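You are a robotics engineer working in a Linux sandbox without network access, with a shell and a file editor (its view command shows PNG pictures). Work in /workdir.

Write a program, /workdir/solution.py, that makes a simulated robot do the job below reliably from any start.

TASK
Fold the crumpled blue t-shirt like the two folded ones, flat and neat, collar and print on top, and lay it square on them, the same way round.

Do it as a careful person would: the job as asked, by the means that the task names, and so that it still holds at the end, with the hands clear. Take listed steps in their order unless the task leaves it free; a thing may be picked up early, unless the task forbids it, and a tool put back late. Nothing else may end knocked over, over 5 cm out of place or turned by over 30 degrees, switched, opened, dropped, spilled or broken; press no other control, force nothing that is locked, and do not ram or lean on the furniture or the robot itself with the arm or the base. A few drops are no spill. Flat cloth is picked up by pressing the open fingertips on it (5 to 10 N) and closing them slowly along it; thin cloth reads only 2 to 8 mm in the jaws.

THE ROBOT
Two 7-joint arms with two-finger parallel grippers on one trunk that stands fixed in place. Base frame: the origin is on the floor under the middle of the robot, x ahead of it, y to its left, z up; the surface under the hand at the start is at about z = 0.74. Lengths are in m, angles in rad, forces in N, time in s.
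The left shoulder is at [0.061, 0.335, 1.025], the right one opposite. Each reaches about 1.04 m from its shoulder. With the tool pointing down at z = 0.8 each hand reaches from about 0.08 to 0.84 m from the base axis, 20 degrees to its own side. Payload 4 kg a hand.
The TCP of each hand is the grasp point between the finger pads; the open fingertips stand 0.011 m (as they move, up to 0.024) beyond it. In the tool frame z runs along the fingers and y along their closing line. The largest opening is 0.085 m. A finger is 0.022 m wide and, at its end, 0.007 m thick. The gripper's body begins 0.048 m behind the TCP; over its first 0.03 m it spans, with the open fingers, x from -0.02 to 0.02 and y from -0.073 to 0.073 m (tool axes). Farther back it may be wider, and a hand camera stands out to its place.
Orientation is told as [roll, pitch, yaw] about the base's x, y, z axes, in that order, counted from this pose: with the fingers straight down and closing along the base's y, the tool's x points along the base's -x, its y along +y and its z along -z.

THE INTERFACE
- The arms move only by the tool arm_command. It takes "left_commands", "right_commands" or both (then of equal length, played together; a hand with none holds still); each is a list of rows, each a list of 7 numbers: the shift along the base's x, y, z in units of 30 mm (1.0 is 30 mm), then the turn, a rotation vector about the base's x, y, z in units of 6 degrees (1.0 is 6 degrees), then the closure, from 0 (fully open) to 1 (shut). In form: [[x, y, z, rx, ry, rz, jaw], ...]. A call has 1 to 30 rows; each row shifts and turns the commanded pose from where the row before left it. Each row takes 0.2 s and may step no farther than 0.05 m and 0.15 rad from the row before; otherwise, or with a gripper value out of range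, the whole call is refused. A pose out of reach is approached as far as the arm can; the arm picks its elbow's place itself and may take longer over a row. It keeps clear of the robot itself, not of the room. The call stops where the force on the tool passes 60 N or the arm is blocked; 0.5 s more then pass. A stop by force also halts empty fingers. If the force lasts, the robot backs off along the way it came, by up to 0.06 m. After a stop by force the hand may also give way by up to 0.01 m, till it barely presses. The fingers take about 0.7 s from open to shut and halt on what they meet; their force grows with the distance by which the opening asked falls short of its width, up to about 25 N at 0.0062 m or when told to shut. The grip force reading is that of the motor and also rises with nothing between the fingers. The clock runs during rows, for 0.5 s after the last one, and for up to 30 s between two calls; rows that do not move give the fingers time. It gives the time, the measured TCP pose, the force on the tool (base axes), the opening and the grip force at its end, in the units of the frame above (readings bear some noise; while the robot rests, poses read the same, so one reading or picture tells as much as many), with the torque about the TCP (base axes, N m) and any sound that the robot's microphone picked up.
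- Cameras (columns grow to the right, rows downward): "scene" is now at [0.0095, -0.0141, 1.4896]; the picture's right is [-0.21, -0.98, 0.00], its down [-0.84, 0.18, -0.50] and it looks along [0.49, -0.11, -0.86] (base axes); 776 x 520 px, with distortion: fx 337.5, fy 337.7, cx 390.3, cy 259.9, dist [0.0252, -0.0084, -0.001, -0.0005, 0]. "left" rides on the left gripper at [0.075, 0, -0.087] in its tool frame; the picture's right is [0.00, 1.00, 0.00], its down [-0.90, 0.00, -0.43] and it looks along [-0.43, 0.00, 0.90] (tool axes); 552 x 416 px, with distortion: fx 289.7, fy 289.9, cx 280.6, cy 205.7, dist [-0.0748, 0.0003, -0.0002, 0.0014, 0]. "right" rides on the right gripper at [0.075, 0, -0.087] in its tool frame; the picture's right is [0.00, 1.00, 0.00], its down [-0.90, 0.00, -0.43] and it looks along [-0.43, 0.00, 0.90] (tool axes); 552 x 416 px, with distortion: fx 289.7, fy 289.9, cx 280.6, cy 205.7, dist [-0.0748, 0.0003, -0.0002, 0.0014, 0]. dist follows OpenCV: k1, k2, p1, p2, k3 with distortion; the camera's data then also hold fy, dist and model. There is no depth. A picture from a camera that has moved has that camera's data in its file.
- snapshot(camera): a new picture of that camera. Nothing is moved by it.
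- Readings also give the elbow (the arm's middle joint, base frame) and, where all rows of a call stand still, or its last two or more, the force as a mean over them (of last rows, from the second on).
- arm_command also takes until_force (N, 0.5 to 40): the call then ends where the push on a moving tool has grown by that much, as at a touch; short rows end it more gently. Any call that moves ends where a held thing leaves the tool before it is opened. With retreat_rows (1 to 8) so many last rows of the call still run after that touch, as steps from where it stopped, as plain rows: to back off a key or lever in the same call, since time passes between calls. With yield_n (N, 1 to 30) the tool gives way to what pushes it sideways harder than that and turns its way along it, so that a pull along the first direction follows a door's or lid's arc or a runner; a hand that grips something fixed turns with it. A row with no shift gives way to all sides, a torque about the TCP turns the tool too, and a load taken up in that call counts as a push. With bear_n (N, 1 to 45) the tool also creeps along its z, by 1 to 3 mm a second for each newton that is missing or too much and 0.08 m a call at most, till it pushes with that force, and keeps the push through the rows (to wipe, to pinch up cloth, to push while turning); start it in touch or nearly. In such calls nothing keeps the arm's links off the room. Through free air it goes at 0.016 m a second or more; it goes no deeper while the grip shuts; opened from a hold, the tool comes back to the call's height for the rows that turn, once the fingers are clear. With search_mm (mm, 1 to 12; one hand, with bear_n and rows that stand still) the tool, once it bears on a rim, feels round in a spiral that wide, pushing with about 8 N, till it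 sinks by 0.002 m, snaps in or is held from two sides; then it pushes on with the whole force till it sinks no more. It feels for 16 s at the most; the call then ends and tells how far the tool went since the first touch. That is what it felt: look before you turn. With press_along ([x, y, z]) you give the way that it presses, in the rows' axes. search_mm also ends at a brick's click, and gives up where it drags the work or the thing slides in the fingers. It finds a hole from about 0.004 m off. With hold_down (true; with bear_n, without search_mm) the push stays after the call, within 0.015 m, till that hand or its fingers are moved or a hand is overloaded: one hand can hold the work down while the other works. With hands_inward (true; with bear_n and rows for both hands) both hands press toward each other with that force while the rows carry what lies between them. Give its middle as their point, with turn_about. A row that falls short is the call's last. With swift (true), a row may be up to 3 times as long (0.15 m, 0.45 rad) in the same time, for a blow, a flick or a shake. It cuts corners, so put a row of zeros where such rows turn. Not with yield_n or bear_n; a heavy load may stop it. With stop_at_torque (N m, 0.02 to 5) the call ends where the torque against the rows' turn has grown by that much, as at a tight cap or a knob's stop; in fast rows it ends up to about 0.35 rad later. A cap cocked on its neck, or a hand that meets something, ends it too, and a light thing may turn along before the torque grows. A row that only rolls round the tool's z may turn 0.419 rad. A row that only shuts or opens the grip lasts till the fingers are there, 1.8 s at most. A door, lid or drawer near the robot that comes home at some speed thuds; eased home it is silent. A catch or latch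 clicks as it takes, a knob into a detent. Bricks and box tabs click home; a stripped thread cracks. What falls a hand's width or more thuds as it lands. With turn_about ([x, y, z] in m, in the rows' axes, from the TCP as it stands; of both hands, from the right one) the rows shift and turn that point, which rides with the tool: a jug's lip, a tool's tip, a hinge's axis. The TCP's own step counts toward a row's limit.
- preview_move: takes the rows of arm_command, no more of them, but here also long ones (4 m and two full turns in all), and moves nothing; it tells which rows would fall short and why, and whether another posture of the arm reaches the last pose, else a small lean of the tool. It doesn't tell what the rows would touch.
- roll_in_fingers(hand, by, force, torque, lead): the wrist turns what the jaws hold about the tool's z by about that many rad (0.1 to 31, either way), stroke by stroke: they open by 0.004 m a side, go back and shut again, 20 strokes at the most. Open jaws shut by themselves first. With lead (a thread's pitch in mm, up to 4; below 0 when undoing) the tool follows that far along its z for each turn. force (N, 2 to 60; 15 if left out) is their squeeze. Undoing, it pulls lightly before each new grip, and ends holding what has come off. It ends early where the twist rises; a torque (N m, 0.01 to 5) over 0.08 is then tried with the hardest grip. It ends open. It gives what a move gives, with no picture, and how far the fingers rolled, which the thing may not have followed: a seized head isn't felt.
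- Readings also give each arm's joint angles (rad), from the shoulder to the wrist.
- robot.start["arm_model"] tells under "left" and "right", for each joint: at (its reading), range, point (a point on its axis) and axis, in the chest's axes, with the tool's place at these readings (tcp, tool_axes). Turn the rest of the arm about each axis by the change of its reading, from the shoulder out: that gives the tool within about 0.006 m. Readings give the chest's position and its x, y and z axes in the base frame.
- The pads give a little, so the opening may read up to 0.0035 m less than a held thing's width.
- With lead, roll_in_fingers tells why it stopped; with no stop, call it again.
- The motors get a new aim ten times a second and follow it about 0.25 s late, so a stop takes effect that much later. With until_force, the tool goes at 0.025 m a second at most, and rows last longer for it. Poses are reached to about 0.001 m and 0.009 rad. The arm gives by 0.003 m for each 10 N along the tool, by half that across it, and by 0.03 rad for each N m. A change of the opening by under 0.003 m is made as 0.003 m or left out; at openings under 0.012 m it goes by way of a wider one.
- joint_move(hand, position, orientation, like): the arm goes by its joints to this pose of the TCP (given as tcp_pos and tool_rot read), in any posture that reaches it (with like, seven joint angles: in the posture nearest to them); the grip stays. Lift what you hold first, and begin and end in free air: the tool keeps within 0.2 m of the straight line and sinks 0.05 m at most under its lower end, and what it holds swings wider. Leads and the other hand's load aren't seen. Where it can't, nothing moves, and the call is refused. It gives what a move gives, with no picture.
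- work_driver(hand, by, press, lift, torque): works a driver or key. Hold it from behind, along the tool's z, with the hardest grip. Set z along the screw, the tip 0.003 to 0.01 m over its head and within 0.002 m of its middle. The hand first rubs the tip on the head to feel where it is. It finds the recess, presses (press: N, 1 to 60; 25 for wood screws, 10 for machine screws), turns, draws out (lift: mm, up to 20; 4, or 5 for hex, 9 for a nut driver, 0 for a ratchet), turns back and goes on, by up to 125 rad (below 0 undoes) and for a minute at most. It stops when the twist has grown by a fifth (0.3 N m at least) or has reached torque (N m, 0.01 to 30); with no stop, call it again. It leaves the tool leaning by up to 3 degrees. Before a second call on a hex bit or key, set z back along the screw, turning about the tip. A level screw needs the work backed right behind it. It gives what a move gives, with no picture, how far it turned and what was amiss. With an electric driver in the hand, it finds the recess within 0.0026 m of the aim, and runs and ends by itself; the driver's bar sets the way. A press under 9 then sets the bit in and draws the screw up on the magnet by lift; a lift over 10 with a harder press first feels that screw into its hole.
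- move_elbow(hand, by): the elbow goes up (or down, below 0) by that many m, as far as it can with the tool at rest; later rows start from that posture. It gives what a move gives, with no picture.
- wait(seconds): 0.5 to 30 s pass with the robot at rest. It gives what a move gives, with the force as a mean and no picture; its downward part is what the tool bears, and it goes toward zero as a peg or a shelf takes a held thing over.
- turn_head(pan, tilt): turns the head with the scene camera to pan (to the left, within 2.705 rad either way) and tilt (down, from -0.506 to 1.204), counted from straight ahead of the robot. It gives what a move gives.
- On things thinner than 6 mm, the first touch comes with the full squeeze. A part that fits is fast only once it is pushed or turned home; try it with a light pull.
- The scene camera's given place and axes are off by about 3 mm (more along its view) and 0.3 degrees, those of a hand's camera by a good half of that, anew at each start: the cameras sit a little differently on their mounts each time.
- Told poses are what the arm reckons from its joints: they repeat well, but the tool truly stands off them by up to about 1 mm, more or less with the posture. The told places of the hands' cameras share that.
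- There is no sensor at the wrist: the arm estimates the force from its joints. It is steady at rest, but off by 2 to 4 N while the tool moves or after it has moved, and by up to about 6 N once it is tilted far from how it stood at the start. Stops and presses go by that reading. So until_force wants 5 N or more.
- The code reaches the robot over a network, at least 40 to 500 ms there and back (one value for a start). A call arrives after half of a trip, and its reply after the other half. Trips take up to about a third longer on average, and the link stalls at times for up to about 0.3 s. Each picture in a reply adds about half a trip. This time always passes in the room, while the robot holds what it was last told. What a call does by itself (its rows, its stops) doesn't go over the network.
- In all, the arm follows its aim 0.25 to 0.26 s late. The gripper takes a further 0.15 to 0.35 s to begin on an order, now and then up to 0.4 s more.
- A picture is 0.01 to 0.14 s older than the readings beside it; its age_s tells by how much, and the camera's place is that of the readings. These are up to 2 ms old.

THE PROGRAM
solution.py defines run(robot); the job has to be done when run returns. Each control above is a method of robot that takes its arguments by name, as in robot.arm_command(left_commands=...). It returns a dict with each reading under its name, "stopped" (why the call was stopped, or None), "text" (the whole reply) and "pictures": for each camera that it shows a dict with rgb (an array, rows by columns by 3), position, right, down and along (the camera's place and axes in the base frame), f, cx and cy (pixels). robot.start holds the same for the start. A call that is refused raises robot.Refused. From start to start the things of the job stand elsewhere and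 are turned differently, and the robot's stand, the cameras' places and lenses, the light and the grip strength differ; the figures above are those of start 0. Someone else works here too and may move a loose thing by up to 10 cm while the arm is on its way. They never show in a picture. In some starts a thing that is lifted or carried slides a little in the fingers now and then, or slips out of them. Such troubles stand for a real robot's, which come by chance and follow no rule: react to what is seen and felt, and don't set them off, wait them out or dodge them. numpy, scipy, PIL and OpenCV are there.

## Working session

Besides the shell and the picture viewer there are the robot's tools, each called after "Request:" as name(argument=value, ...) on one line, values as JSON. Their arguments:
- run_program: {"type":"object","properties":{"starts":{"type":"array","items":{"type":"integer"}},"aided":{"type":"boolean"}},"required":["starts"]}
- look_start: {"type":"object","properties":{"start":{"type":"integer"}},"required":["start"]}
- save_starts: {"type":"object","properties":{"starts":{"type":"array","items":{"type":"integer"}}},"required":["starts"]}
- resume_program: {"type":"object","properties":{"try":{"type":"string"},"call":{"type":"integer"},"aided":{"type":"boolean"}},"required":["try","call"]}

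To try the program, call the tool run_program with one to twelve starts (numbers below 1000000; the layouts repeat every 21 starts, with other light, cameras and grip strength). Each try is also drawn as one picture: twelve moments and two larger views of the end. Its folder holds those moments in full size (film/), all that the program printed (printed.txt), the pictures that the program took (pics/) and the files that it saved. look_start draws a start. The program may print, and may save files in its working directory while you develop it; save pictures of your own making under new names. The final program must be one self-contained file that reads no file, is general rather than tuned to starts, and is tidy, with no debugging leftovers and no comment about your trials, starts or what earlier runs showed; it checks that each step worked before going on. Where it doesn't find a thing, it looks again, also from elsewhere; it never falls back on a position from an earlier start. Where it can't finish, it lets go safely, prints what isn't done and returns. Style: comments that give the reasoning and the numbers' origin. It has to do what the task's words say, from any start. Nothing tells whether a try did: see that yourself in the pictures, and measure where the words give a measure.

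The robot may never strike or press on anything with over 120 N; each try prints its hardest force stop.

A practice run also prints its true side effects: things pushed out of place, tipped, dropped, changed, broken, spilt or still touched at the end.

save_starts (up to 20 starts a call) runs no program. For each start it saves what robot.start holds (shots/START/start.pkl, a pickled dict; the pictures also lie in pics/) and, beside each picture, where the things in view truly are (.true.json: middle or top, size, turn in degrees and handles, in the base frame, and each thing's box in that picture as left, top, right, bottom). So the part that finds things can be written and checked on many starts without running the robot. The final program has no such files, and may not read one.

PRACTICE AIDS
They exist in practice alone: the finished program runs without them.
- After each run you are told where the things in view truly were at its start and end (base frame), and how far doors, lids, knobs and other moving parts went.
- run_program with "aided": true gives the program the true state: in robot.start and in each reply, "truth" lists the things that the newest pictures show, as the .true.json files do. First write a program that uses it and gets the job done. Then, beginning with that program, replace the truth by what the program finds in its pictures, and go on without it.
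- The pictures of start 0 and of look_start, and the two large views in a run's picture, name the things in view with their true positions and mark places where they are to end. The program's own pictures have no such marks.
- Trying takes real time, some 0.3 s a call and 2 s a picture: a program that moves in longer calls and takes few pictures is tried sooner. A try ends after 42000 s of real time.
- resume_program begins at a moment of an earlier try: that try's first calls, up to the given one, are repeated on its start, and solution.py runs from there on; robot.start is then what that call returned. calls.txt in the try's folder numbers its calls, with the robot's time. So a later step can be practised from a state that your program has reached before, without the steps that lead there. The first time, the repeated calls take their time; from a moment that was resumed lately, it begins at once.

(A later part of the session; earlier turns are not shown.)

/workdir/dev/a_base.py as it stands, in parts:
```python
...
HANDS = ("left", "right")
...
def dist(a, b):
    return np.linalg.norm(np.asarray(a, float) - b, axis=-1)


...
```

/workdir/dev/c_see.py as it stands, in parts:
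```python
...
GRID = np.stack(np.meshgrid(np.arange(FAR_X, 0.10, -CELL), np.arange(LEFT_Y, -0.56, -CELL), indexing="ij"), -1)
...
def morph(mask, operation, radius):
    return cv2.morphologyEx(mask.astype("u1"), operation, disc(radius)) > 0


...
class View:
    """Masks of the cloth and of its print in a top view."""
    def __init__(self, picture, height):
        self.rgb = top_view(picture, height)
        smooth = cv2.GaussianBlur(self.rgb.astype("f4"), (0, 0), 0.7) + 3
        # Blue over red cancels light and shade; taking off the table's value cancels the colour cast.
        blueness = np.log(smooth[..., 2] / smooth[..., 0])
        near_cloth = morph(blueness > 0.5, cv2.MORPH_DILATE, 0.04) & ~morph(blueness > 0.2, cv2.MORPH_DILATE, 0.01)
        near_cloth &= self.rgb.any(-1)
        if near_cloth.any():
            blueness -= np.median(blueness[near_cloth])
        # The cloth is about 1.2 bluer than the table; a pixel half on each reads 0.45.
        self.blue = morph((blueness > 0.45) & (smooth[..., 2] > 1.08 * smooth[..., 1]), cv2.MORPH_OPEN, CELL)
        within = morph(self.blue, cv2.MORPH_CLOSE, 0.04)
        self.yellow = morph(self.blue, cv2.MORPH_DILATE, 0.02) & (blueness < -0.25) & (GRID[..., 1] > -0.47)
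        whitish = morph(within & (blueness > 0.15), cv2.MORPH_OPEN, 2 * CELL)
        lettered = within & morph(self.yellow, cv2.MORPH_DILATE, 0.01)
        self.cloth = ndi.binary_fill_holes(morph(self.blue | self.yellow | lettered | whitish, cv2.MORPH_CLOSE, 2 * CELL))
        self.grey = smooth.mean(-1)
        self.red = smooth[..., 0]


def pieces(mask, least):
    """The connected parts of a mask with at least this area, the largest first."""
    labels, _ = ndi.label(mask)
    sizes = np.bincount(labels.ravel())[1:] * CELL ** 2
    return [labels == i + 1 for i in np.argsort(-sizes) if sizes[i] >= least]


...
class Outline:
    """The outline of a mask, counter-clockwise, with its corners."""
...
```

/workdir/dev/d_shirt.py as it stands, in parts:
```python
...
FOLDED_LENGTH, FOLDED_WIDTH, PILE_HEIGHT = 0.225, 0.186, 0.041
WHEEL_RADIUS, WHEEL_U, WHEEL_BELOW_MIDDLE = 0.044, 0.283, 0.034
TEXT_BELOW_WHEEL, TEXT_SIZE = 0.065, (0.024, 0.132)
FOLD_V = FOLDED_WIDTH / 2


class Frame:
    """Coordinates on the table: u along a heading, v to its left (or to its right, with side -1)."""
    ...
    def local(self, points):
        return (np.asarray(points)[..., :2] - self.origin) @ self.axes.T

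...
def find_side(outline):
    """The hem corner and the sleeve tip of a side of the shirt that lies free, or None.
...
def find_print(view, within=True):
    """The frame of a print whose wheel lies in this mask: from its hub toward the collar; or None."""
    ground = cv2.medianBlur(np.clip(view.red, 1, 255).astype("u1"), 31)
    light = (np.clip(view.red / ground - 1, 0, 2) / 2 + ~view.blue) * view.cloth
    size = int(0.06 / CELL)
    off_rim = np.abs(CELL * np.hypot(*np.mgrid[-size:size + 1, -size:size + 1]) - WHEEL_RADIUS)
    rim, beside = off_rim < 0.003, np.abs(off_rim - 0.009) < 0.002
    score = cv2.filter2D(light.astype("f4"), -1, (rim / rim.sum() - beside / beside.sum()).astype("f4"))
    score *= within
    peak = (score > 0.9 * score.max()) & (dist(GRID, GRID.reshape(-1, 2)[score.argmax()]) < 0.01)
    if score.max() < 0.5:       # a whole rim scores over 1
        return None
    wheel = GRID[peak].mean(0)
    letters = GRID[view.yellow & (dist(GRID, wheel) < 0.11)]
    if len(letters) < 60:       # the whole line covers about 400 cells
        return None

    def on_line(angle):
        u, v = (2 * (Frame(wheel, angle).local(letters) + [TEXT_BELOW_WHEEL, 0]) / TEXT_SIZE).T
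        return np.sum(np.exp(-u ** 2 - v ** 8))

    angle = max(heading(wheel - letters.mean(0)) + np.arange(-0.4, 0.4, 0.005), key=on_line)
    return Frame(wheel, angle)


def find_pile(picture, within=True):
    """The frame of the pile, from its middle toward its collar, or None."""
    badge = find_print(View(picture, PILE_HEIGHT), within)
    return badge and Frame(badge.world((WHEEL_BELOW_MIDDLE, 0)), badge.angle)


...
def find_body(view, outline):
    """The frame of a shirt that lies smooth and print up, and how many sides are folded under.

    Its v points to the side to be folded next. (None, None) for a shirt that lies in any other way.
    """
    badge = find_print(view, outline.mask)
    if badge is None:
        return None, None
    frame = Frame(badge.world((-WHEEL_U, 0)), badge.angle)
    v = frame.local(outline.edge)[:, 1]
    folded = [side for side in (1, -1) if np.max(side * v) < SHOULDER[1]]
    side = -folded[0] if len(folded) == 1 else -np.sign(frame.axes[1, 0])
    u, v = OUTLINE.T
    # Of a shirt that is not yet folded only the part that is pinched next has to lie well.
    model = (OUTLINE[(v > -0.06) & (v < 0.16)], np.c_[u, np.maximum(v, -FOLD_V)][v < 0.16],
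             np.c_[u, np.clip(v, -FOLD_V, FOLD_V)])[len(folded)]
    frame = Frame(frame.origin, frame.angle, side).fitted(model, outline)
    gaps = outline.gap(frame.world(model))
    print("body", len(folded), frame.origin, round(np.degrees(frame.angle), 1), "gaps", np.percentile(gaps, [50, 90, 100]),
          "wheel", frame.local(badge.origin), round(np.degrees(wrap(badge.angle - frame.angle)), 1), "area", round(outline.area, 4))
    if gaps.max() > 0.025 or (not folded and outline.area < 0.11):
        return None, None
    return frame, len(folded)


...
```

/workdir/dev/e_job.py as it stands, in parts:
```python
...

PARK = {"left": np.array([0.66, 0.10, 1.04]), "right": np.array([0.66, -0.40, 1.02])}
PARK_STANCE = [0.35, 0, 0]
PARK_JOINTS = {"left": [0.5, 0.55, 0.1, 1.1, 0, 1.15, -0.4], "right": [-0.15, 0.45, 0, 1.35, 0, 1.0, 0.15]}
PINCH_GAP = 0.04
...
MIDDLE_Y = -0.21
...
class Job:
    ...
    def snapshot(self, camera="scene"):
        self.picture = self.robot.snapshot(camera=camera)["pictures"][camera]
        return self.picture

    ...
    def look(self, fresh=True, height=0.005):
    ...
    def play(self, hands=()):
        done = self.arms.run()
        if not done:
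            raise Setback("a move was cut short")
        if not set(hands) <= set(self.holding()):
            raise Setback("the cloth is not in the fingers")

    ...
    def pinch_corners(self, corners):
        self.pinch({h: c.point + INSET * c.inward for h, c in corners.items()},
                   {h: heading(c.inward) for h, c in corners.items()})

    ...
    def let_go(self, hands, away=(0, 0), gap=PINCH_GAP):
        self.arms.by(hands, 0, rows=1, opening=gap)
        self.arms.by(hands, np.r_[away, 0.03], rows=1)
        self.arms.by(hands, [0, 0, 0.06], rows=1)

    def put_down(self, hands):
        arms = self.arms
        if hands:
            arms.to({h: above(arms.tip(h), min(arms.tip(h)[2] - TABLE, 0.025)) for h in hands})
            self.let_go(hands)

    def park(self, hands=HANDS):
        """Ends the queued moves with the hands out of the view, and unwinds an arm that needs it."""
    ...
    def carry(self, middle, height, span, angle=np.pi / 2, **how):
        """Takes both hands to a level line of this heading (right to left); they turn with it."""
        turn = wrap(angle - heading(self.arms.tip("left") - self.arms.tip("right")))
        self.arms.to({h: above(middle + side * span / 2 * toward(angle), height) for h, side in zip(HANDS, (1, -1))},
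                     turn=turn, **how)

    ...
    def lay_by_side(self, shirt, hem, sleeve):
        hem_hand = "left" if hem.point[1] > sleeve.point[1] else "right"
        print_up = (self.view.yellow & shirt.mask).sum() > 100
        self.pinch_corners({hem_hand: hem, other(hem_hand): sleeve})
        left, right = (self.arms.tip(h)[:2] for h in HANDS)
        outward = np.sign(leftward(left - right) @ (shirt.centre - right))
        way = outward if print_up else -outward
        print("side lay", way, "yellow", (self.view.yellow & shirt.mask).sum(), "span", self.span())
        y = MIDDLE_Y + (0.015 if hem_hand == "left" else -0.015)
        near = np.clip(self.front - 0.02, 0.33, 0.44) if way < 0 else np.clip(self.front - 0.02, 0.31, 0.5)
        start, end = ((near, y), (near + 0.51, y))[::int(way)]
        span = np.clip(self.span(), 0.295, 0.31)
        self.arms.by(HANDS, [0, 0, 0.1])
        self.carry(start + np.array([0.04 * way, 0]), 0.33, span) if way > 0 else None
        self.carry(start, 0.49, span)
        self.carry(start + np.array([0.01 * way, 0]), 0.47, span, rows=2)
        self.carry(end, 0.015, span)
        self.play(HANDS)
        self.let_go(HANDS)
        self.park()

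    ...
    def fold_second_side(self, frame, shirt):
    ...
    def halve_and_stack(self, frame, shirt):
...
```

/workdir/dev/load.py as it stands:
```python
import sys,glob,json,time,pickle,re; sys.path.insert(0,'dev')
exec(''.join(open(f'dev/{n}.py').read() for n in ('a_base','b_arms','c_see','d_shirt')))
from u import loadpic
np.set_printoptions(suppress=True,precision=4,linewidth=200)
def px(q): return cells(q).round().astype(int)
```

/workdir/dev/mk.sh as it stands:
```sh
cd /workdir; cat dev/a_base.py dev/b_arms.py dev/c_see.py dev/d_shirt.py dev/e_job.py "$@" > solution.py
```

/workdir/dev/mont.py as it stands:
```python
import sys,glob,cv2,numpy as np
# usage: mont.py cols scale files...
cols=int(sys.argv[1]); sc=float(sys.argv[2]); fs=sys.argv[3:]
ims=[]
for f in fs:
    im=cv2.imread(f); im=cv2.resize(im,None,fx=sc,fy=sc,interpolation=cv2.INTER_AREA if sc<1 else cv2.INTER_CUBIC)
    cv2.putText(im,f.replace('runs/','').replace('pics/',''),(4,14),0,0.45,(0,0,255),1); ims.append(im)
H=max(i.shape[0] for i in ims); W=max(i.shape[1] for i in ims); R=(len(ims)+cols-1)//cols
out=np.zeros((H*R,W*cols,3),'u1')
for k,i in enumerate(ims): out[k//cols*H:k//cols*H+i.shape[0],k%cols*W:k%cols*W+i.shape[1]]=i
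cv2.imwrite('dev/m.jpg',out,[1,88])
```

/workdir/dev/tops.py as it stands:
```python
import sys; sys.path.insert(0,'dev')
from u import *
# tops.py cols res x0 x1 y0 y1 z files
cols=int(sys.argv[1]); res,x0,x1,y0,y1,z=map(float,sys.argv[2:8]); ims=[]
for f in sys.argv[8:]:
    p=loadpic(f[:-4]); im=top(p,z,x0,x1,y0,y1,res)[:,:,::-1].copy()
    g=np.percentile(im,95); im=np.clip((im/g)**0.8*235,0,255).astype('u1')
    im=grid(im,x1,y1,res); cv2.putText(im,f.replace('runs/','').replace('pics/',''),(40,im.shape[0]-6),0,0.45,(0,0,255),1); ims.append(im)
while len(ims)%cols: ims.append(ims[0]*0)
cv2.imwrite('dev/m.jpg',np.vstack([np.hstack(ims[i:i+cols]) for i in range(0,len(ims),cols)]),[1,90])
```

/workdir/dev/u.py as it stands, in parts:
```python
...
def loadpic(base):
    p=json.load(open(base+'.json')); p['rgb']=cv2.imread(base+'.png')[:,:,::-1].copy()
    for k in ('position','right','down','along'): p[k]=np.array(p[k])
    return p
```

```bash
cd /workdir; python3 - <<'E'
p='dev/c_see.py'; s=open(p).read()
s=s.replace('''        self.grey = smooth.mean(-1)
        self.red = smooth[..., 0]
''','''        self.grey = smooth.mean(-1)
        # The print is white and yellow: three times as red as the cloth around it, and more.
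        self.light = smooth[..., 0] / cv2.medianBlur(np.clip(smooth[..., 0], 1, 255).astype("u1"), 31)
        self.ink = morph(self.cloth, cv2.MORPH_ERODE, 0.008) & (self.light > 2)
''')
open(p,'w').write(s)
p='dev/d_shirt.py'; s=open(p).read()
s=s.replace('''    ground = cv2.medianBlur(np.clip(view.red, 1, 255).astype("u1"), 31)
    light = (np.clip(view.red / ground - 1, 0, 2) / 2 + ~view.blue) * view.cloth
''','''    light = (np.clip(view.light - 1, 0, 2) / 2 + ~view.blue) * view.cloth
''')
s=s.replace('''    letters = GRID[view.yellow & (dist(GRID, wheel) < 0.11)]
''','''    radius = dist(GRID, wheel)
    letters = GRID[(view.yellow | view.ink) & (radius > WHEEL_RADIUS + 0.008) & (radius < 0.11)]
''')
s=s.replace("if gaps.max() > 0.025 or","if gaps.max() > GAP_LIMIT or").replace("FOLD_V = FOLDED_WIDTH / 2\n","FOLD_V = FOLDED_WIDTH / 2\nGAP_LIMIT = 0.025\n")
open(p,'w').write(s)
p='dev/e_job.py'; s=open(p).read()
s=s.replace("print_up = (self.view.yellow & shirt.mask).sum() > 100","print_up = (self.view.ink & shirt.mask).sum() > 100")
s=s.replace('''"yellow", (self.view.yellow & shirt.mask).sum()''','''"ink", (self.view.ink & shirt.mask).sum()''')
s=s.replace("near = np.clip(self.front - 0.02, 0.33, 0.44) if way < 0","near = max(self.front + 0.04, 0.33) if way < 0")
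s=s.replace("np.array([0.66, 0.10, 1.04])","np.array([0.66, 0.20, 1.04])").replace('"left": [0.5, 0.55, 0.1, 1.1, 0, 1.15, -0.4]','"left": [0.3, 0.5, 0.1, 1.2, 0, 1.1, -0.25]')
open(p,'w').write(s)
E
cat > dev/t11.py <<'E'
exec(open('dev/load.py').read())
# pile accuracy on all survey-like pictures, and body fits
for k in range(20):
    p=loadpic(f'shots/{k}/pics/000_scene'); T=json.load(open(f'shots/{k}/pics/000_scene.true.json'))
    T=T if isinstance(T,list) else T['things']
    t=max([t for t in T if t['name'].startswith('folded')],key=lambda t:t['middle'][2])
    f=find_pile(p)
    print(k, None if f is None else (Frame(t['middle'][:2],f.angle).local(f.origin).round(4), round(np.degrees(f.angle)-90-t['turn'] if 'turn' in t else 0,1)))
for f in sorted(glob.glob('runs/009_start*/pics/*scene.png')):
    if '000_' in f: continue
    p=loadpic(f[:-4]); v=View(p,0.005)
    ps=pieces(v.cloth&(GRID[...,1]<0.1)&(GRID[...,1]>-0.53),0.004)
    if ps and find_print(v,ps[0]): print(f[5:],end=' '); find_body(v,Outline(ps[0]))
E
python3 dev/t11.py; cat shots/0/pics/000_scene.true.json | head -c 1200
```

```text
{"time_s": 0.0, "things": [{"name": "blue t-shirt", "centre": [0.405, -0.12, 0.765], "corners": [[0.524, -0.055, 0.745], [0.408, 0.009, 0.761], [0.322, -0.183, 0.751], [0.385, -0.237, 0.758]], "top_z": 0.813, "own_corners": [[0.338, -0.109, 0.742], [0.399, -0.144, 0.767], [0.397, -0.037, 0.741], [0.37, -0.192, 0.741]], "lies_open": 0.21, "neck": [0.487, -0.061, 0.741], "box": [346, 232, 451, 303]}, {"name": "folded blue t-shirt", "centre": [0.44, 0.208, 0.771], "size": [0.189, 0.229, 0.021], "yaw": -90.0, "tilt": 0, "foot_top_z": [0.761, 0.782], "box": [220, 237, 301, 327]}, {"name": "folded blue t-shirt", "centre": [0.439, 0.199, 0.75], "size": [0.189, 0.229, 0.021], "yaw":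 -92.0, "tilt": 0, "foot_top_z": [0.738, 0.762], "box": [228, 247, 303, 331]}]}Traceback (most recent call last):
  File "/workdir/dev/t11.py", line 6, in <module>
    t=max([t for t in T if t['name'].startswith('folded')],key=lambda t:t['middle'][2])
  File "/workdir/dev/t11.py", line 6, in <lambda>
    t=max([t for t in T if t['name'].startswith('folded')],key=lambda t:t['middle'][2])
                                                                        ~^^^^^^^^^^
KeyError: 'middle'
```

```bash
cd /workdir; sed -i "s/t\['middle'\]/t['centre']/g; s/-90-t\['turn'\] if 'turn' in t else 0/-90-t['yaw']/" dev/t11.py; python3 dev/t11.py
```

```text
0 (array([-0.004 ,  0.0033]), np.float64(-0.3))
1 (array([0.0038, 0.0083]), np.float64(0.1))
2 (array([-0.0028,  0.0002]), np.float64(-0.8))
3 (array([-0.004 ,  0.0006]), np.float64(-0.0))
4 (array([-0.0033, -0.0025]), np.float64(-0.4))
5 (array([-0.0015,  0.0034]), np.float64(-0.4))
6 (array([0.001 , 0.0028]), np.float64(-0.0))
7 (array([0.0003, 0.0016]), np.float64(-0.3))
8 (array([-0.0051, -0.0066]), np.float64(-0.7))
9 (array([0.0049, 0.0045]), np.float64(-1.0))
10 (array([-0.0002,  0.0004]), np.float64(-1.5))
11 (array([ 0.0077, -0.001 ]), np.float64(-0.3))
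12 (array([0.0022, 0.0041]), np.float64(0.8))
13 (array([0.0024, 0.0011]), np.float64(-0.5))
14 (array([0.0045, 0.0053]), np.float64(-0.7))
15 (array([0.0036, 0.0017]), np.float64(-0.2))
16 (array([-0.0042, -0.001 ]), np.float64(-0.0))
17 (array([-0.0011,  0.0022]), np.float64(-0.6))
18 (array([-0.001 ,  0.0033]), np.float64(-0.6))
19 (array([-0.0009, -0.001 ]), np.float64(-0.9))
009_start0/pics/029_scene.png body 0 [0.7391 0.0032] -107.6 gaps [0.0031 0.0126 0.023 ] wheel [0.2833 0.0187] 3.7 area 0.1381
009_start0/pics/034_scene.png body 1 [0.5377 0.0201] -88.2 gaps [0.006  0.1336 0.1367] wheel [ 0.3011 -0.0042] 2.0 area 0.0815
009_start0/pics/036_scene.png body 1 [0.5387 0.0136] -89.2 gaps [0.002  0.0107 0.0338] wheel [0.2936 0.0006] 3.1 area 0.1113
009_start0/pics/047_scene.png body 0 [ 0.8673 -0.0478] -138.5 gaps [0.0032 0.0676 0.1123] wheel [ 0.2836 -0.0076] -5.0 area 0.1109
009_start0/pics/049_scene.png body 0 [ 0.8553 -0.0233] -135.2 gaps [0.0035 0.0666 0.1126] wheel [ 0.2832 -0.0025] -6.6 area 0.1076
009_start0/pics/060_scene.png body 0 [ 0.7377 -0.0047] -110.1 gaps [0.0061 0.0254 0.0376] wheel [ 0.2616 -0.0007] 1.9 area 0.1354
009_start0/pics/065_scene.png body 0 [0.4589 0.0191] -72.9 gaps [0.003  0.0221 0.0258] wheel [ 0.2811 -0.0032] -4.0 area 0.136
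009_start12/pics/029_scene.png body 0 [0.8158 0.0031] -124.7 gaps [0.0188 0.0563 0.0718] wheel [0.2553 0.0037] 14.8 area 0.1113
009_start12/pics/057_scene.png body 0 [0.3984 0.0429] -70.7 gaps [0.0064 0.0289 0.0427] wheel [ 0.2865 -0.0024] -1.4 area 0.1319
009_start12/pics/064_scene.png body 0 [0.7074 0.0071] -109.4 gaps [0.0052 0.0166 0.0257] wheel [0.2693 0.007 ] 1.1 area 0.1346
009_start5/pics/019_scene.png body 0 [ 0.5956 -0.3906] 52.3 gaps [0.0589 0.1035 0.1256] wheel [ 0.2683 -0.004 ] -19.9 area 0.0722
009_start5/pics/035_scene.png body 0 [ 0.9399 -0.3855] 114.3 gaps [0.0156 0.0438 0.0628] wheel [0.265  0.0047] -11.7 area 0.1187
```

```bash
cd /workdir; cat > dev/y_resume.py <<'E'

FRONT = {0: 0.186, 12: 0.248, 19: 0.394, 5: 0.496}

def lay_by_hem(self):
    y = MIDDLE_Y
    end = max(self.front + 0.05, 0.36)
    self.carry((end + 0.2, y), 0.3, min(self.span() + 0.02, 0.26))
    self.carry((end + 0.38, y), 0.47, 0.255)
    self.play(HANDS)
    self.carry((end + 0.38, y), 0.47, 0.33, speed=0.05)
    self.arms.run(until_force=5)
    span = self.span() - 0.012
    print("hem span", span)
    self.snapshot()
    self.carry((end + 0.49, y), 0.46, span)
    self.carry((end + 0.47, y), 0.45, span, rows=2)
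    self.carry((end + 0.05, y), 0.04, span)
    self.carry((end, y), 0.01, span, speed=0.2)
    self.play(HANDS)
    self.snapshot()
    self.let_go(HANDS)
    self.park()

def run(robot):
    global GAP_LIMIT
    job = Job(robot); job.front = FRONT[START]
    job.pile = find_pile(job.snapshot(), GRID[..., 1] > 0.08)
    print("pile", job.pile.origin)
    shirt = job.look(fresh=False)
    if START == 0:
        GAP_LIMIT = 0.06
        job.fold_second_side(find_body(job.view, shirt)[0], shirt)
        shirt = job.look()
        job.halve_and_stack(find_body(job.view, shirt)[0], shirt)
    else:
        hem, sleeve = find_side(shirt)
        job.put_down(["right"])
        job.pinch_corners({"right": hem})
        lay_by_hem(job)
        shirt = job.look()
        find_body(job.view, shirt)
E
sh dev/mk.sh dev/y_resume.py dev/z_debug.py
```

```text
(no output)
```

Request:
resume_program(try="009_start12", call=11, aided=true)

```text
start 12: the program crashed; ended at 57 s after 6 calls; force stops 0; side effects: club tee is still touched; picture: runs/010_start12/film.png
truly, at the start (base frame, m): blue t-shirt middle [0.504, -0.079, 0.765], its own corners (two of the hem, then the upper outer ends) [[0.439, -0.094, 0.742], [0.508, -0.104, 0.767], [0.466, -0.005, 0.741], [0.499, -0.159, 0.741]], the middle of its top edge [0.559, 0.006, 0.741], 21% lying open; folded blue t-shirt middle [0.491, 0.255, 0.771], turned -87.0 degrees; folded blue t-shirt middle [0.492, 0.248, 0.75], turned -89.0 degrees
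truly, at the end (base frame, m): blue t-shirt middle [0.609, -0.082, 0.755], its own corners (two of the hem, then the upper outer ends) [[0.349, -0.078, 0.744], [0.51, -0.027, 0.742], [0.704, -0.18, 0.741], [0.676, -0.014, 0.784]], the middle of its top edge [0.771, -0.023, 0.756], 38% lying open; folded blue t-shirt middle [0.492, 0.248, 0.75], turned -89.0 degrees; folded blue t-shirt middle [0.491, 0.255, 0.771], turned -87.0 degrees; axle block middle [-0.025, -0.58, 0.764], turned 180.0 degrees; hub axle middle [-0.025, -0.58, 0.833], turned 180.0 degrees
                                
                                                                                                                                                      
                                                                                                                                                      
                                                                                                                                                      
                                                                                                                                                      
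                                                                                                                                                      
                                                                                                                                                      
                                                                                                                                                      
                                                                                                                                                      
                                                                                                                                                      
                                                                                                                                                      
                                                                                                                                                      
                                                                                                                                                      
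Traceback (most recent call last):
  File "solution.py", line 862, in run
    try: _run(Spy(robot))
         ~~~~^^^^^^^^^^^^
  File "solution.py", line 829, in run
    lay_by_hem(job)
    ~~~~~~~~~~^^^^^
  File "solution.py", line 809, in lay_by_hem
    self.play(HANDS)
    ~~~~~~~~~^^^^^^^
  File "solution.py", line 551, in play
    raise Setback("the cloth is not in the fingers")
<run_path>.Setback: the cloth is not in the fingers
```

Request:
resume_program(try="009_start0", call=26, aided=true)

```text
start 0: the program crashed; ended at 111 s after 8 calls; force stops 0; side effects: none; picture: runs/011_start0/film.png
truly, at the start (base frame, m): blue t-shirt middle [0.405, -0.12, 0.765], its own corners (two of the hem, then the upper outer ends) [[0.338, -0.109, 0.742], [0.399, -0.144, 0.767], [0.397, -0.037, 0.741], [0.37, -0.192, 0.741]], the middle of its top edge [0.487, -0.061, 0.741], 21% lying open; folded blue t-shirt middle [0.44, 0.208, 0.771], turned -90.0 degrees; folded blue t-shirt middle [0.439, 0.199, 0.75], turned -92.0 degrees
truly, at the end (base frame, m): blue t-shirt middle [0.544, -0.228, 0.752], its own corners (two of the hem, then the upper outer ends) [[0.589, 0.001, 0.742], [0.567, -0.025, 0.741], [0.608, -0.335, 0.741], [0.53, -0.33, 0.75]], the middle of its top edge [0.552, -0.413, 0.742], 45% lying open; folded blue t-shirt middle [0.44, 0.208, 0.771], turned -90.0 degrees; folded blue t-shirt middle [0.439, 0.199, 0.75], turned -92.0 degrees
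                                                                                                                              
                                                                                                                                                      
                                                                                                                                                      
                                                                                                                                                      
                                                                                                                                                      
                                                                                                                                                      
                                                                                                                                                      
                                                                                                                                                      
                                                                                                                                                      
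                                                                                                                                                      
                                                                                                                                                      
                                                                                                                                                      
Traceback (most recent call last):
  File "solution.py", line 862, in run
    try: _run(Spy(robot))
         ~~~~^^^^^^^^^^^^
  File "solution.py", line 824, in run
    job.halve_and_stack(find_body(job.view, shirt)[0], shirt)
    ~~~~~~~~~~~~~~~~~~~^^^^^^^^^^^^^^^^^^^^^^^^^^^^^^^^^^^^^^
  File "solution.py", line 734, in halve_and_stack
    arms, cloth = self.arms, frame.local(shirt.points)
                             ^^^^^^^^^^^
AttributeError: 'NoneType' object has no attribute 'local'
```

```bash
cd /workdir; ls -ltd --time-style=full-iso runs/01*
```

```text
drwxr-xr-x 4 agent agent 4096 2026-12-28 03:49:41.405951222 +0000 runs/011_start0
drwxr-xr-x 4 agent agent 4096 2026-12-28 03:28:42.710007749 +0000 runs/010_start12
```

```bash
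cd /workdir; for r in 010_start12 011_start0; do grep -v '^ *$' runs/$r/printed.txt | cut -c1-220 | grep -v '^  File\|^    [a-z~]'; done; python3 dev/mont.py 3 0.75 runs/011_start0/pics/00[1-9]*scene.png runs/011_start0/pics/01*scene.png runs/010_start12/pics/00[1-9]*scene.png; ls runs/010_start12/pics runs/011_start0/pics runs/010_start12/film
```

```text
#1 [6s t=None] snapshot snapshot  
     T [[0.752, 0.04, 0.773], [0.582, -0.09, 0.742], [0.586, -0.393, 0.752], [0.613, -0.2, 0.741]] [0.764, -0.397, 0.751] 0.53 0.793
pile [0.493 0.258]
#2 [112s t=47.0] arm_command play<pinch<pinch_corners 16 
     r [ 0.583 -0.087  0.743] face -0.19 z 0.00,-0.00 F [-0.2, 0.6, 8.7] o 0.006 7.2 elb [ 0.35 -0.15  1.28]
#3 [172s t=50.6] arm_command play<lay_by_hem 12 
     l [ 0.739 -0.082  1.209] face 0.67 z 0.64,-0.35 F [-0.2, -3.8, -0.6] o 0.0032 9.0 elb [0.26 0.18 1.37]
     r [ 0.738 -0.338  1.208] face 0.69 z 0.53,-0.00 F [1.9, 1.9, 0.5] o 0.0045 3.5 elb [ 0.26 -0.34  1.39]
#4 [201s t=52.3] arm_command lay_by_hem 4 stopped in row 3 (right hand): the held thing left the tool; the commanded pose is now the measured one
     l [ 0.741 -0.059  1.208] face 0.65 z 0.65,-0.31 F [0.4, -2.4, -0.4] o 0.0032 9.7 elb [0.25 0.19 1.37]
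     r [ 0.738 -0.361  1.209] face 0.69 z 0.53,-0.01 F [1.5, -0.4, 0.5] o 0.0 12.8 elb [ 0.26 -0.34  1.39]
     !! stopped in row 3 (right hand): the held thing left the tool; the commanded pose is now the measured one
hem span 0.29057285780044845
#5 [208s t=None] snapshot snapshot<lay_by_hem  
     T [[0.733, -0.073, 1.201], [0.68, -0.065, 0.947], [0.674, -0.032, 0.743], [0.753, -0.066, 0.872]] [0.713, 0.069, 0.775] 0.11 1.219
#6 [288s t=57.2] arm_command play<lay_by_hem 17 
     l [ 0.36  -0.064  0.75 ] face 0.79 z 0.08,-0.08 F [0.6, -1.0, 0.1] o 0.0032 9.0 elb [0.2  0.09 1.34]
     r [ 0.359 -0.355  0.749] face 0.78 z 0.00,0.00 F [1.6, 0.3, -0.1] o 0.0 22.0 elb [ 0.28 -0.36  1.39]
Traceback (most recent call last):
<run_path>.Setback: the cloth is not in the fingers
#1 [2s t=None] snapshot snapshot  
     T [[0.674, -0.001, 0.742], [0.533, -0.018, 0.744], [0.579, -0.336, 0.741], [0.786, -0.29, 0.75]] [0.554, -0.41, 0.742] 0.74 0.771
pile [0.435 0.211]
body 1 [0.539 0.014] -89.3 gaps [0.002 0.011 0.034] wheel [0.294 0.001] 3.0 area 0.1112
fold line [0.018 0.101 0.384 0.09 ]
first fold edge [-0.094 -0.095 -0.092 -0.093 -0.094]
#2 [39s t=97.8] arm_command play<pinch<pinch_line 14 
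     l [ 0.621 -0.004  0.742] face -1.53 z 0.01,-0.01 F [0.2, 0.5, 6.9] o 0.0031 3.5 elb [0.45 0.26 1.15]
     r [ 0.62  -0.37   0.742] face -1.54 z 0.01,0.00 F [3.1, 1.1, 10.0] o 0.0043 7.4 elb [ 0.41 -0.16  1.18]
#3 [102s t=101.0] arm_command play<fold_second_side 10 
     l [ 0.481 -0.005  0.847] face -1.53 z 0.00,-0.01 F [0.3, -1.1, -0.1] o 0.0031 3.2 elb [0.4  0.29 1.27]
     r [ 0.424 -0.373  0.916] face -1.53 z -0.16,0.08 F [4.3, 0.5, 0.1] o 0.0043 5.8 elb [ 0.29 -0.16  1.33]
#4 [108s t=None] snapshot snapshot<fold_second_side  
     T [[0.486, -0.003, 0.824], [0.526, -0.036, 0.743], [0.574, -0.341, 0.741], [0.472, -0.351, 0.783]] [0.422, -0.414, 0.858] 0.39 0.932
#5 [166s t=105.2] arm_command play<fold_second_side 9 
     l [ 0.615 -0.003  0.751] face -1.53 z 0.00,-0.01 F [-0.5, 0.3, -0.1] o 0.0031 3.2 elb [0.45 0.26 1.16]
     r [ 0.615 -0.371  0.756] face -1.54 z 0.00,-0.00 F [2.9, 1.9, -0.2] o 0.0039 6.7 elb [ 0.41 -0.16  1.19]
#6 [175s t=None] snapshot snapshot<fold_second_side  
     T [[0.596, 0.001, 0.744], [0.567, -0.026, 0.741], [0.608, -0.334, 0.741], [0.531, -0.331, 0.75]] [0.555, -0.411, 0.742] 0.45 0.782
#7 [204s t=109.9] arm_command park<fold_second_side 9 
     l [0.659 0.2   1.04 ] face -0.00 z 0.35,0.00 F [0.7, 0.3, -0.1] o 0.0402 0.1 elb [0.26 0.34 1.39]
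     r [ 0.659 -0.401  1.019] face 0.00 z 0.34,-0.00 F [1.8, 2.0, 1.8] o 0.0402 0.0 elb [ 0.24 -0.34  1.4 ]
#8 [206s t=None] snapshot snapshot<look  
     T [[0.589, 0.001, 0.742], [0.567, -0.025, 0.741], [0.608, -0.335, 0.741], [0.53, -0.33, 0.75]] [0.552, -0.413, 0.742] 0.45 0.783
body 1 [0.56  0.004] -91.9 gaps [0.006 0.078 0.111] wheel [ 0.298 -0.015] 6.6 area 0.0668
Traceback (most recent call last):
AttributeError: 'NoneType' object has no attribute 'local'
runs/010_start12/film:
00_0s.png
01_8s.png
02_17s.png
03_22s.png
04_27s.png
05_34s.png
06_41s.png
07_41s.png
08_47s.png
09_52s.png
10_53s.png
11_57s.png

runs/010_start12/pics:
019_scene.json
019_scene.png
025_scene.json
025_scene.png

runs/011_start0/pics:
040_scene.json
040_scene.png
044_scene.json
044_scene.png
046_scene.json
046_scene.png
048_scene.json
048_scene.png[ WARN:0@0.010] global loadsave.cpp:275 findDecoder imread_('runs/011_start0/pics/00[1-9]*scene.png'): can't open/read file: check file path/integrity
Traceback (most recent call last):
  File "/workdir/dev/mont.py", line 6, in <module>
    im=cv2.imread(f); im=cv2.resize(im,None,fx=sc,fy=sc,interpolation=cv2.INTER_AREA if sc<1 else cv2.INTER_CUBIC)
                         ~~~~~~~~~~^^^^^^^^^^^^^^^^^^^^^^^^^^^^^^^^^^^^^^^^^^^^^^^^^^^^^^^^^^^^^^^^^^^^^^^^^^^^^^^
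cv2.error: OpenCV(4.12.0) /io/opencv/modules/imgproc/src/resize.cpp:4208: error: (-215:Assertion failed) !ssize.empty() in function 'resize'
```

View /workdir/dev/m.jpg

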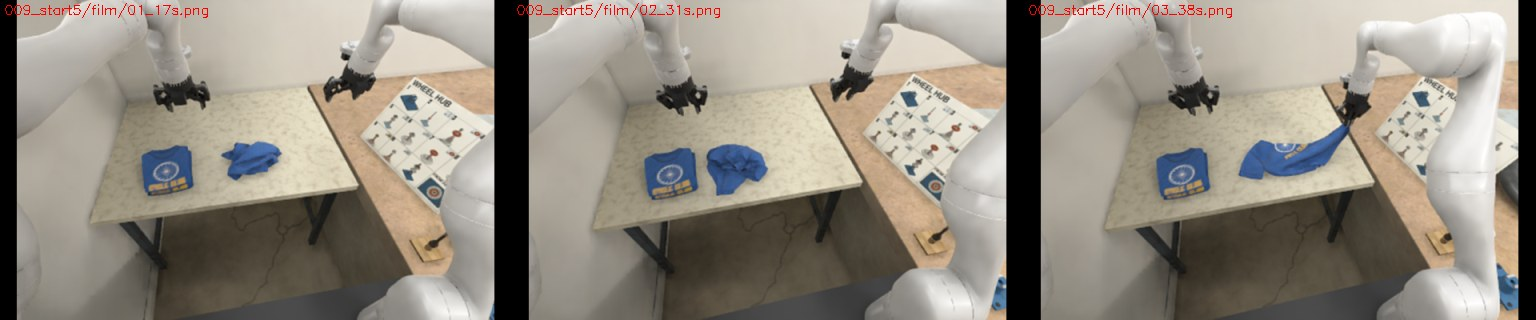

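```bash
cd /workdir; python3 dev/tops.py 4 0.0012 0.36 0.85 -0.48 0.08 0.75 runs/011_start0/pics/04*scene.png; cat runs/009_*/printed.txt runs/007_*/printed.txt | grep -E '^#|^     [lr] ' | awk '/^#/{c=$1" "$5} /^     [lr] /{for(i=1;i<=NF;i++) if($i=="o"&&$(i+1)<0.012&&$(i+1)>0) printf "%s %s %s %s | ", c,$1,$(i+1),$(i+2)} END{print ""}' | sed 's/play<//g; s/<[a-z_<]*//g' | fold -w 220 | head -50
```

```text
#5 pinch r 0.0047 4.5 | #6 take_ends r 0.002 25.0 | #8 pinch l 0.0059 10.5 | #9 stretch_and_lay l 0.0039 24.4 | #9 stretch_and_lay r 0.002 24.9 | #10 stretch_and_lay l 0.0039 24.9 | #10 stretch_and_lay r 0.0023 24.8 | #1
1 stretch_and_lay l 0.0039 25.0 | #11 stretch_and_lay r 0.002 24.6 | #15 pinch l 0.0031 4.0 | #15 pinch r 0.0039 8.4 | #16 lay_by_side l 0.0031 3.1 | #16 lay_by_side r 0.0039 8.9 | #19 pinch l 0.0043 3.7 | #19 pinch r 0.
0047 4.2 | #20 lay_by_side l 0.0039 3.1 | #20 lay_by_side r 0.0043 4.0 | #23 pinch l 0.0031 5.3 | #23 pinch r 0.0047 6.0 | #24 fold_first_side l 0.0031 6.7 | #24 fold_first_side r 0.0039 3.6 | #28 pinch r 0.0043 10.8 | #
29 take_ends r 0.0035 24.7 | #31 pinch l 0.0047 3.1 | #32 stretch_and_lay l 0.0027 24.5 | #32 stretch_and_lay r 0.0035 24.4 | #33 stretch_and_lay l 0.0031 24.6 | #33 stretch_and_lay r 0.0035 24.7 | #34 stretch_and_lay l 
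0.0031 25.0 | #34 stretch_and_lay r 0.0035 24.9 | #38 pinch l 0.0035 6.5 | #38 pinch r 0.0039 6.3 | #39 lay_by_side l 0.0031 4.9 | #39 lay_by_side r 0.0039 6.7 | #40 lay_by_side l 0.0031 5.5 | #40 lay_by_side r 0.0039 6.
7 | #43 pinch l 0.0039 4.8 | #43 pinch r 0.0043 6.5 | #44 lay_by_side l 0.0035 3.4 | #44 lay_by_side r 0.0039 6.0 | #47 pinch l 0.0039 4.6 | #47 pinch r 0.0043 6.3 | #48 lay_by_side l 0.0035 5.0 | #48 lay_by_side r 0.004
3 5.8 | #5 pinch r 0.0025 27.9 | #6 take_ends r 0.0025 27.7 | #8 pinch l 0.0035 10.4 | #9 stretch_and_lay l 0.0035 9.6 | #9 stretch_and_lay r 0.0025 27.6 | #10 stretch_and_lay l 0.0035 10.1 | #10 stretch_and_lay r 0.0025
 27.7 | #11 stretch_and_lay l 0.0035 9.8 | #11 stretch_and_lay r 0.0025 27.8 | #15 pinch l 0.004 8.9 | #15 pinch r 0.0045 7.4 | #16 lay_by_side l 0.0032 6.4 | #16 lay_by_side r 0.004 5.7 | #19 pinch l 0.0055 13.9 | #19 p
inch r 0.0045 7.3 | #20 lay_by_side l 0.0045 27.2 | #20 lay_by_side r 0.0035 4.5 | #23 pinch l 0.0045 28.0 | #23 pinch r 0.0045 27.7 | #24 lay_by_side l 0.004 27.5 | #24 lay_by_side r 0.0045 27.8 | #27 pinch r 0.0047 5.0
 | #28 take_ends r 0.0045 3.7 | #30 pinch l 0.004 4.8 | #31 stretch_and_lay l 0.0035 4.4 | #31 stretch_and_lay r 0.0045 3.5 | #32 stretch_and_lay l 0.0045 5.3 | #32 stretch_and_lay r 0.0047 5.3 | #33 stretch_and_lay l 0.
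004 5.0 | #33 stretch_and_lay r 0.0045 3.5 | #37 pinch l 0.0025 28.1 | #37 pinch r 0.0045 8.8 | #38 lay_by_side l 0.0025 27.9 | #38 lay_by_side r 0.004 7.6 | #41 pinch l 0.0032 7.0 | #41 pinch r 0.0025 27.6 | #42 lay_by_
side l 0.0032 6.2 | #42 lay_by_side r 0.002 27.8 | #45 pinch l 0.0035 4.1 | #45 pinch r 0.0045 8.5 | #46 lay_by_side l 0.0032 2.5 | #46 lay_by_side r 0.0045 8.3 | #5 pinch r 0.0016 45.0 | #6 take_ends r 0.0016 44.5 | #8 
pinch l 0.0036 45.2 | #9 stretch_and_lay l 0.0032 44.9 | #9 stretch_and_lay r 0.0016 44.5 | #10 stretch_and_lay l 0.0032 44.9 | #10 stretch_and_lay r 0.0016 44.9 | #11 stretch_and_lay l 0.0032 44.6 | #11 stretch_and_lay 
r 0.0016 44.2 | #15 pinch l 0.0032 10.2 | #15 pinch r 0.004 16.1 | #16 lay_by_side l 0.0028 9.1 | #16 lay_by_side r 0.0036 15.3 | #19 pinch l 0.004 17.3 | #19 pinch r 0.004 12.6 | #20 lay_by_side l 0.0036 16.3 | #20 lay_
by_side r 0.004 11.2 | #23 pinch l 0.0032 39.7 | #23 pinch r 0.004 16.1 | #24 lay_by_side l 0.0032 45.1 | #24 lay_by_side r 0.004 15.4 | #25 lay_by_side l 0.0032 45.2 | #25 lay_by_side r 0.004 15.2 | #28 pinch r 0.0032 1
0.6 | #29 take_ends r 0.0032 10.4 | #31 pinch l 0.0048 9.1 | #32 stretch_and_lay l 0.0044 8.5 | #32 stretch_and_lay r 0.0032 10.2 | #33 stretch_and_lay l 0.0048 9.2 | #33 stretch_and_lay r 0.0032 9.8 | #34 stretch_and_la
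y l 0.0044 9.3 | #34 stretch_and_lay r 0.0032 9.9 | #44 pinch l 0.0024 44.8 | #44 pinch r 0.0044 19.7 | #45 lay_by_side l 0.0024 45.3 | #45 lay_by_side r 0.0036 44.6 | #49 pinch r 0.006 12.8 | #50 take_ends r 0.0048 44.8
 | #52 pinch l 0.004 9.8 | #53 stretch_and_lay l 0.004 8.9 | #53 stretch_and_lay r 0.0044 44.8 | #54 stretch_and_lay l 0.004 9.5 | #54 stretch_and_lay r 0.0044 44.1 | #55 stretch_and_lay l 0.004 9.4 | #55 stretch_and_lay
 r 0.0044 45.1 | #59 pinch l 0.0052 7.6 | #59 pinch r 0.004 12.1 | #60 lay_by_side l 0.0048 5.8 | #60 lay_by_side r 0.0036 9.8 | #61 lay_by_side l 0.0048 5.8 | #61 lay_by_side r 0.0036 9.8 | #5 pinch r 0.0055 3.9 | #6 ta
ke_ends r 0.0015 27.4 | #7 park r 0.0015 27.8 | #12 pinch r 0.0036 28.0 | #13 take_ends r 0.0032 27.7 | #15 pinch l 0.0044 3.4 | #16 stretch_and_lay l 0.004 2.9 | #16 stretch_and_lay r 0.0032 28.4 | #17 stretch_and_lay l
 0.0047 4.3 | #17 stretch_and_lay r 0.0036 28.0 | #18 stretch_and_lay l 0.0044 4.6 | #18 stretch_and_lay r 0.0032 28.4 | #22 pinch l 0.004 2.5 | #22 pinch r 0.0029 5.7 | #23 lay_by_side l 0.0029 27.9 | #23 lay_by_side r 
0.0029 5.1 | #24 lay_by_side l 0.0029 27.9 | #24 lay_by_side r 0.0029 5.0 | #27 pinch l 0.0047 4.8 | #27 pinch r 0.004 7.2 | #28 lay_by_side l 0.0044 4.6 | #28 lay_by_side r 0.004 6.7 | #5 pinch r 0.0043 4.9 | #6 take_en
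ds r 0.002 25.0 | #8 pinch l 0.0027 5.8 | #9 stretch_and_lay l 0.0027 5.8 | #9 stretch_and_lay r 0.002 24.7 | #10 stretch_and_lay l 0.0027 6.1 | #10 stretch_and_lay r 0.002 24.9 | #11 stretch_and_lay l 0.0027 5.5 | #11 s
tretch_and_lay r 0.002 24.9 | #15 pinch l 0.0035 7.9 | #15 pinch r 0.0043 8.0 | #16 lay_by_side l 0.0035 8.3 | #16 lay_by_side r 0.0039 7.5 | #18 fold_over l 0.0035 8.5 | #18 fold_over r 0.0039 7.2 | #21 pinch l 0.0043 5
.0 | #21 pinch r 0.0035 24.4 | #22 fold_over l 0.0043 5.2 | #22 fold_over r 0.0035 25.2 | #27 pinch l 0.0039 24.5 | #27 pinch r 0.0016 24.8 | #28 fold_over l 0.0039 24.6 | #28 fold_over r 0.0016 24.8 | #5 pinch r 0.0036 
5.6 | #6 take_ends r 0.0027 3.2 | #8 pinch l 0.0036 6.4 | #9 stretch_and_lay l 0.0032 5.3 | #9 stretch_and_lay r 0.0032 4.3 | #10 stretch_and_lay l 0.0027 25.6 | #10 stretch_and_lay r 0.0023 25.8 | #11 stretch_and_lay l 
0.0023 25.6 | #11 stretch_and_lay r 0.0023 25.8 | #15 pinch l 0.004 4.0 | #15 pinch r 0.0036 25.9 | #16 lay_by_side l 0.0023 26.0 | #16 lay_by_side r 0.0036 25.5 | #20 pinch l 0.0032 25.8 | #20 pinch r 0.0032 25.8 | #21 
lay_by_side l 0.0027 26.1 | #21 lay_by_side r 0.0032 25.9 | #25 pinch l 0.004 9.1 | #25 pinch r 0.004 7.8 | #26 lay_by_side l 0.0036 7.8 | #26 lay_by_side r 0.004 8.1 | #30 pinch l 0.004 5.7 | #31 stretch_and_lay l 0.004
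 6.2 | #31 stretch_and_lay r 0.004 7.8 | #32 stretch_and_lay l 0.004 5.8 | #32 stretch_and_lay r 0.0036 25.7 | #33 stretch_and_lay l 0.004 5.4 | #33 stretch_and_lay r 0.0036 25.6 | #37 pinch l 0.0044 7.7 | #37 pinch r 0.
0036 25.2 | #38 lay_by_side l 0.0044 6.7 | #38 lay_by_side r 0.0032 25.2 | #39 lay_by_side l 0.0044 7.3 | #39 lay_by_side r 0.0032 25.3 | #43 pinch l 0.0036 5.4 | #43 pinch r 0.0036 25.9 | #44 lay_by_side l 0.0036 4.9 | 
#44 lay_by_side r 0.0036 25.9 | #48 pinch l 0.0044 7.3 | #48 pinch r 0.0044 8.5 | #49 lay_by_side l 0.004 6.6 | #49 lay_by_side r 0.0044 7.5 | #5 pinch r 0.0029 13.2 | #6 take_ends r 0.0029 13.3 | #8 pinch l 0.0041 4.9 |
 #9 stretch_and_lay l 0.0041 3.8 | #9 stretch_and_lay r 0.0029 13.7 | #10 stretch_and_lay l 0.0041 4.9 | #10 stretch_and_lay r 0.0029 13.2 | #11 stretch_and_lay l 0.0035 3.8 | #11 stretch_and_lay r 0.0029 13.1 | #15 pinc
h l 0.0035 7.3 | #15 pinch r 0.0035 32.2 | #16 lay_by_side l 0.0035 7.2 | #16 lay_by_side r 0.0035 31.6 | #18 fold_over l 0.0035 7.1 | #18 fold_over r 0.0035 32.0 | #21 pinch l 0.0043 9.1 | #21 pinch r 0.0043 7.8 | #22 f
old_over l 0.0041 8.9 | #22 fold_over r 0.0043 7.7 | #27 pinch l 0.0049 31.4 | #27 pinch r 0.0029 8.6 | #28 fold_over l 0.0043 31.7 | #28 fold_over r 0.0032 9.8 | #34 pinch l 0.0081 25.3 | #34 pinch r 0.0072 8.6 | #35 tr
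ansfer l 0.0067 21.6 | #35 transfer r 0.0032 31.9 | #5 pinch r 0.004 4.3 | #6 take_ends r 0.0021 27.4 | #8 pinch l 0.0047 3.3 | #9 stretch_and_lay l 0.0032 28.0 | #9 stretch_and_lay r 0.0021 27.4 | #10 stretch_and_lay l 
0.0032 27.7 | #10 stretch_and_lay r 0.0025 27.8 | #11 stretch_and_lay l 0.0032 27.9 | #11 stretch_and_lay r 0.0021 27.8 | #15 pinch l 0.0029 4.3 | #15 pinch r 0.0036 27.8 | #16 lay_by_side l 0.0025 3.1 | #16 lay_by_side 
r 0.0036 27.8 | #20 pinch l 0.0044 7.8 | #21 stretch_and_lay l 0.004 7.3 | #21 stretch_and_lay r 0.0036 27.8 | #22 stretch_and_lay l 0.004 7.4 | #22 stretch_and_lay r 0.0036 28.0 | #23 stretch_and_lay l 0.004 7.3 | #23 s
tretch_and_lay r 0.0036 27.7 | #27 pinch l 0.0036 5.7 | #27 pinch r 0.0047 28.4 | #28 lay_by_side l 0.0032 4.9 | #28 lay_by_side r 0.0044 27.5 | #29 lay_by_side l 0.0032 4.6 | #29 lay_by_side r 0.0044 27.8 | #33 pinch l 
0.004 27.9 | #33 pinch r 0.0047 28.1 | #34 lay_by_side l 0.0036 27.7 | #34 lay_by_side r 0.0044 27.9 | #38 pinch l 0.0032 7.0 | #38 pinch r 0.0044 8.5 | #39 lay_by_side l 0.0029 6.2 | #39 lay_by_side r 0.0044 8.7 | #41 f
old_over l 0.0029 6.5 | #41 fold_over r 0.0044 9.0 | #44 pinch l 0.004 10.3 | #44 pinch r 0.0044 8.6 | #45 fold_over l 0.004 10.1 | #45 fold_over r 0.0044 8.7 | #50 pinch l 0.004 27.7 | #50 pinch r 0.0021 27.3 | #51 fold
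_over l 0.0032 28.0 | #51 fold_over r 0.0021 28.0 | #57 pinch l 0.0101 26.4 | #57 pinch r 0.0068 13.7 | #58 transfer l 0.0072 18.2 | #58 transfer r 0.0047 27.8 | 
```

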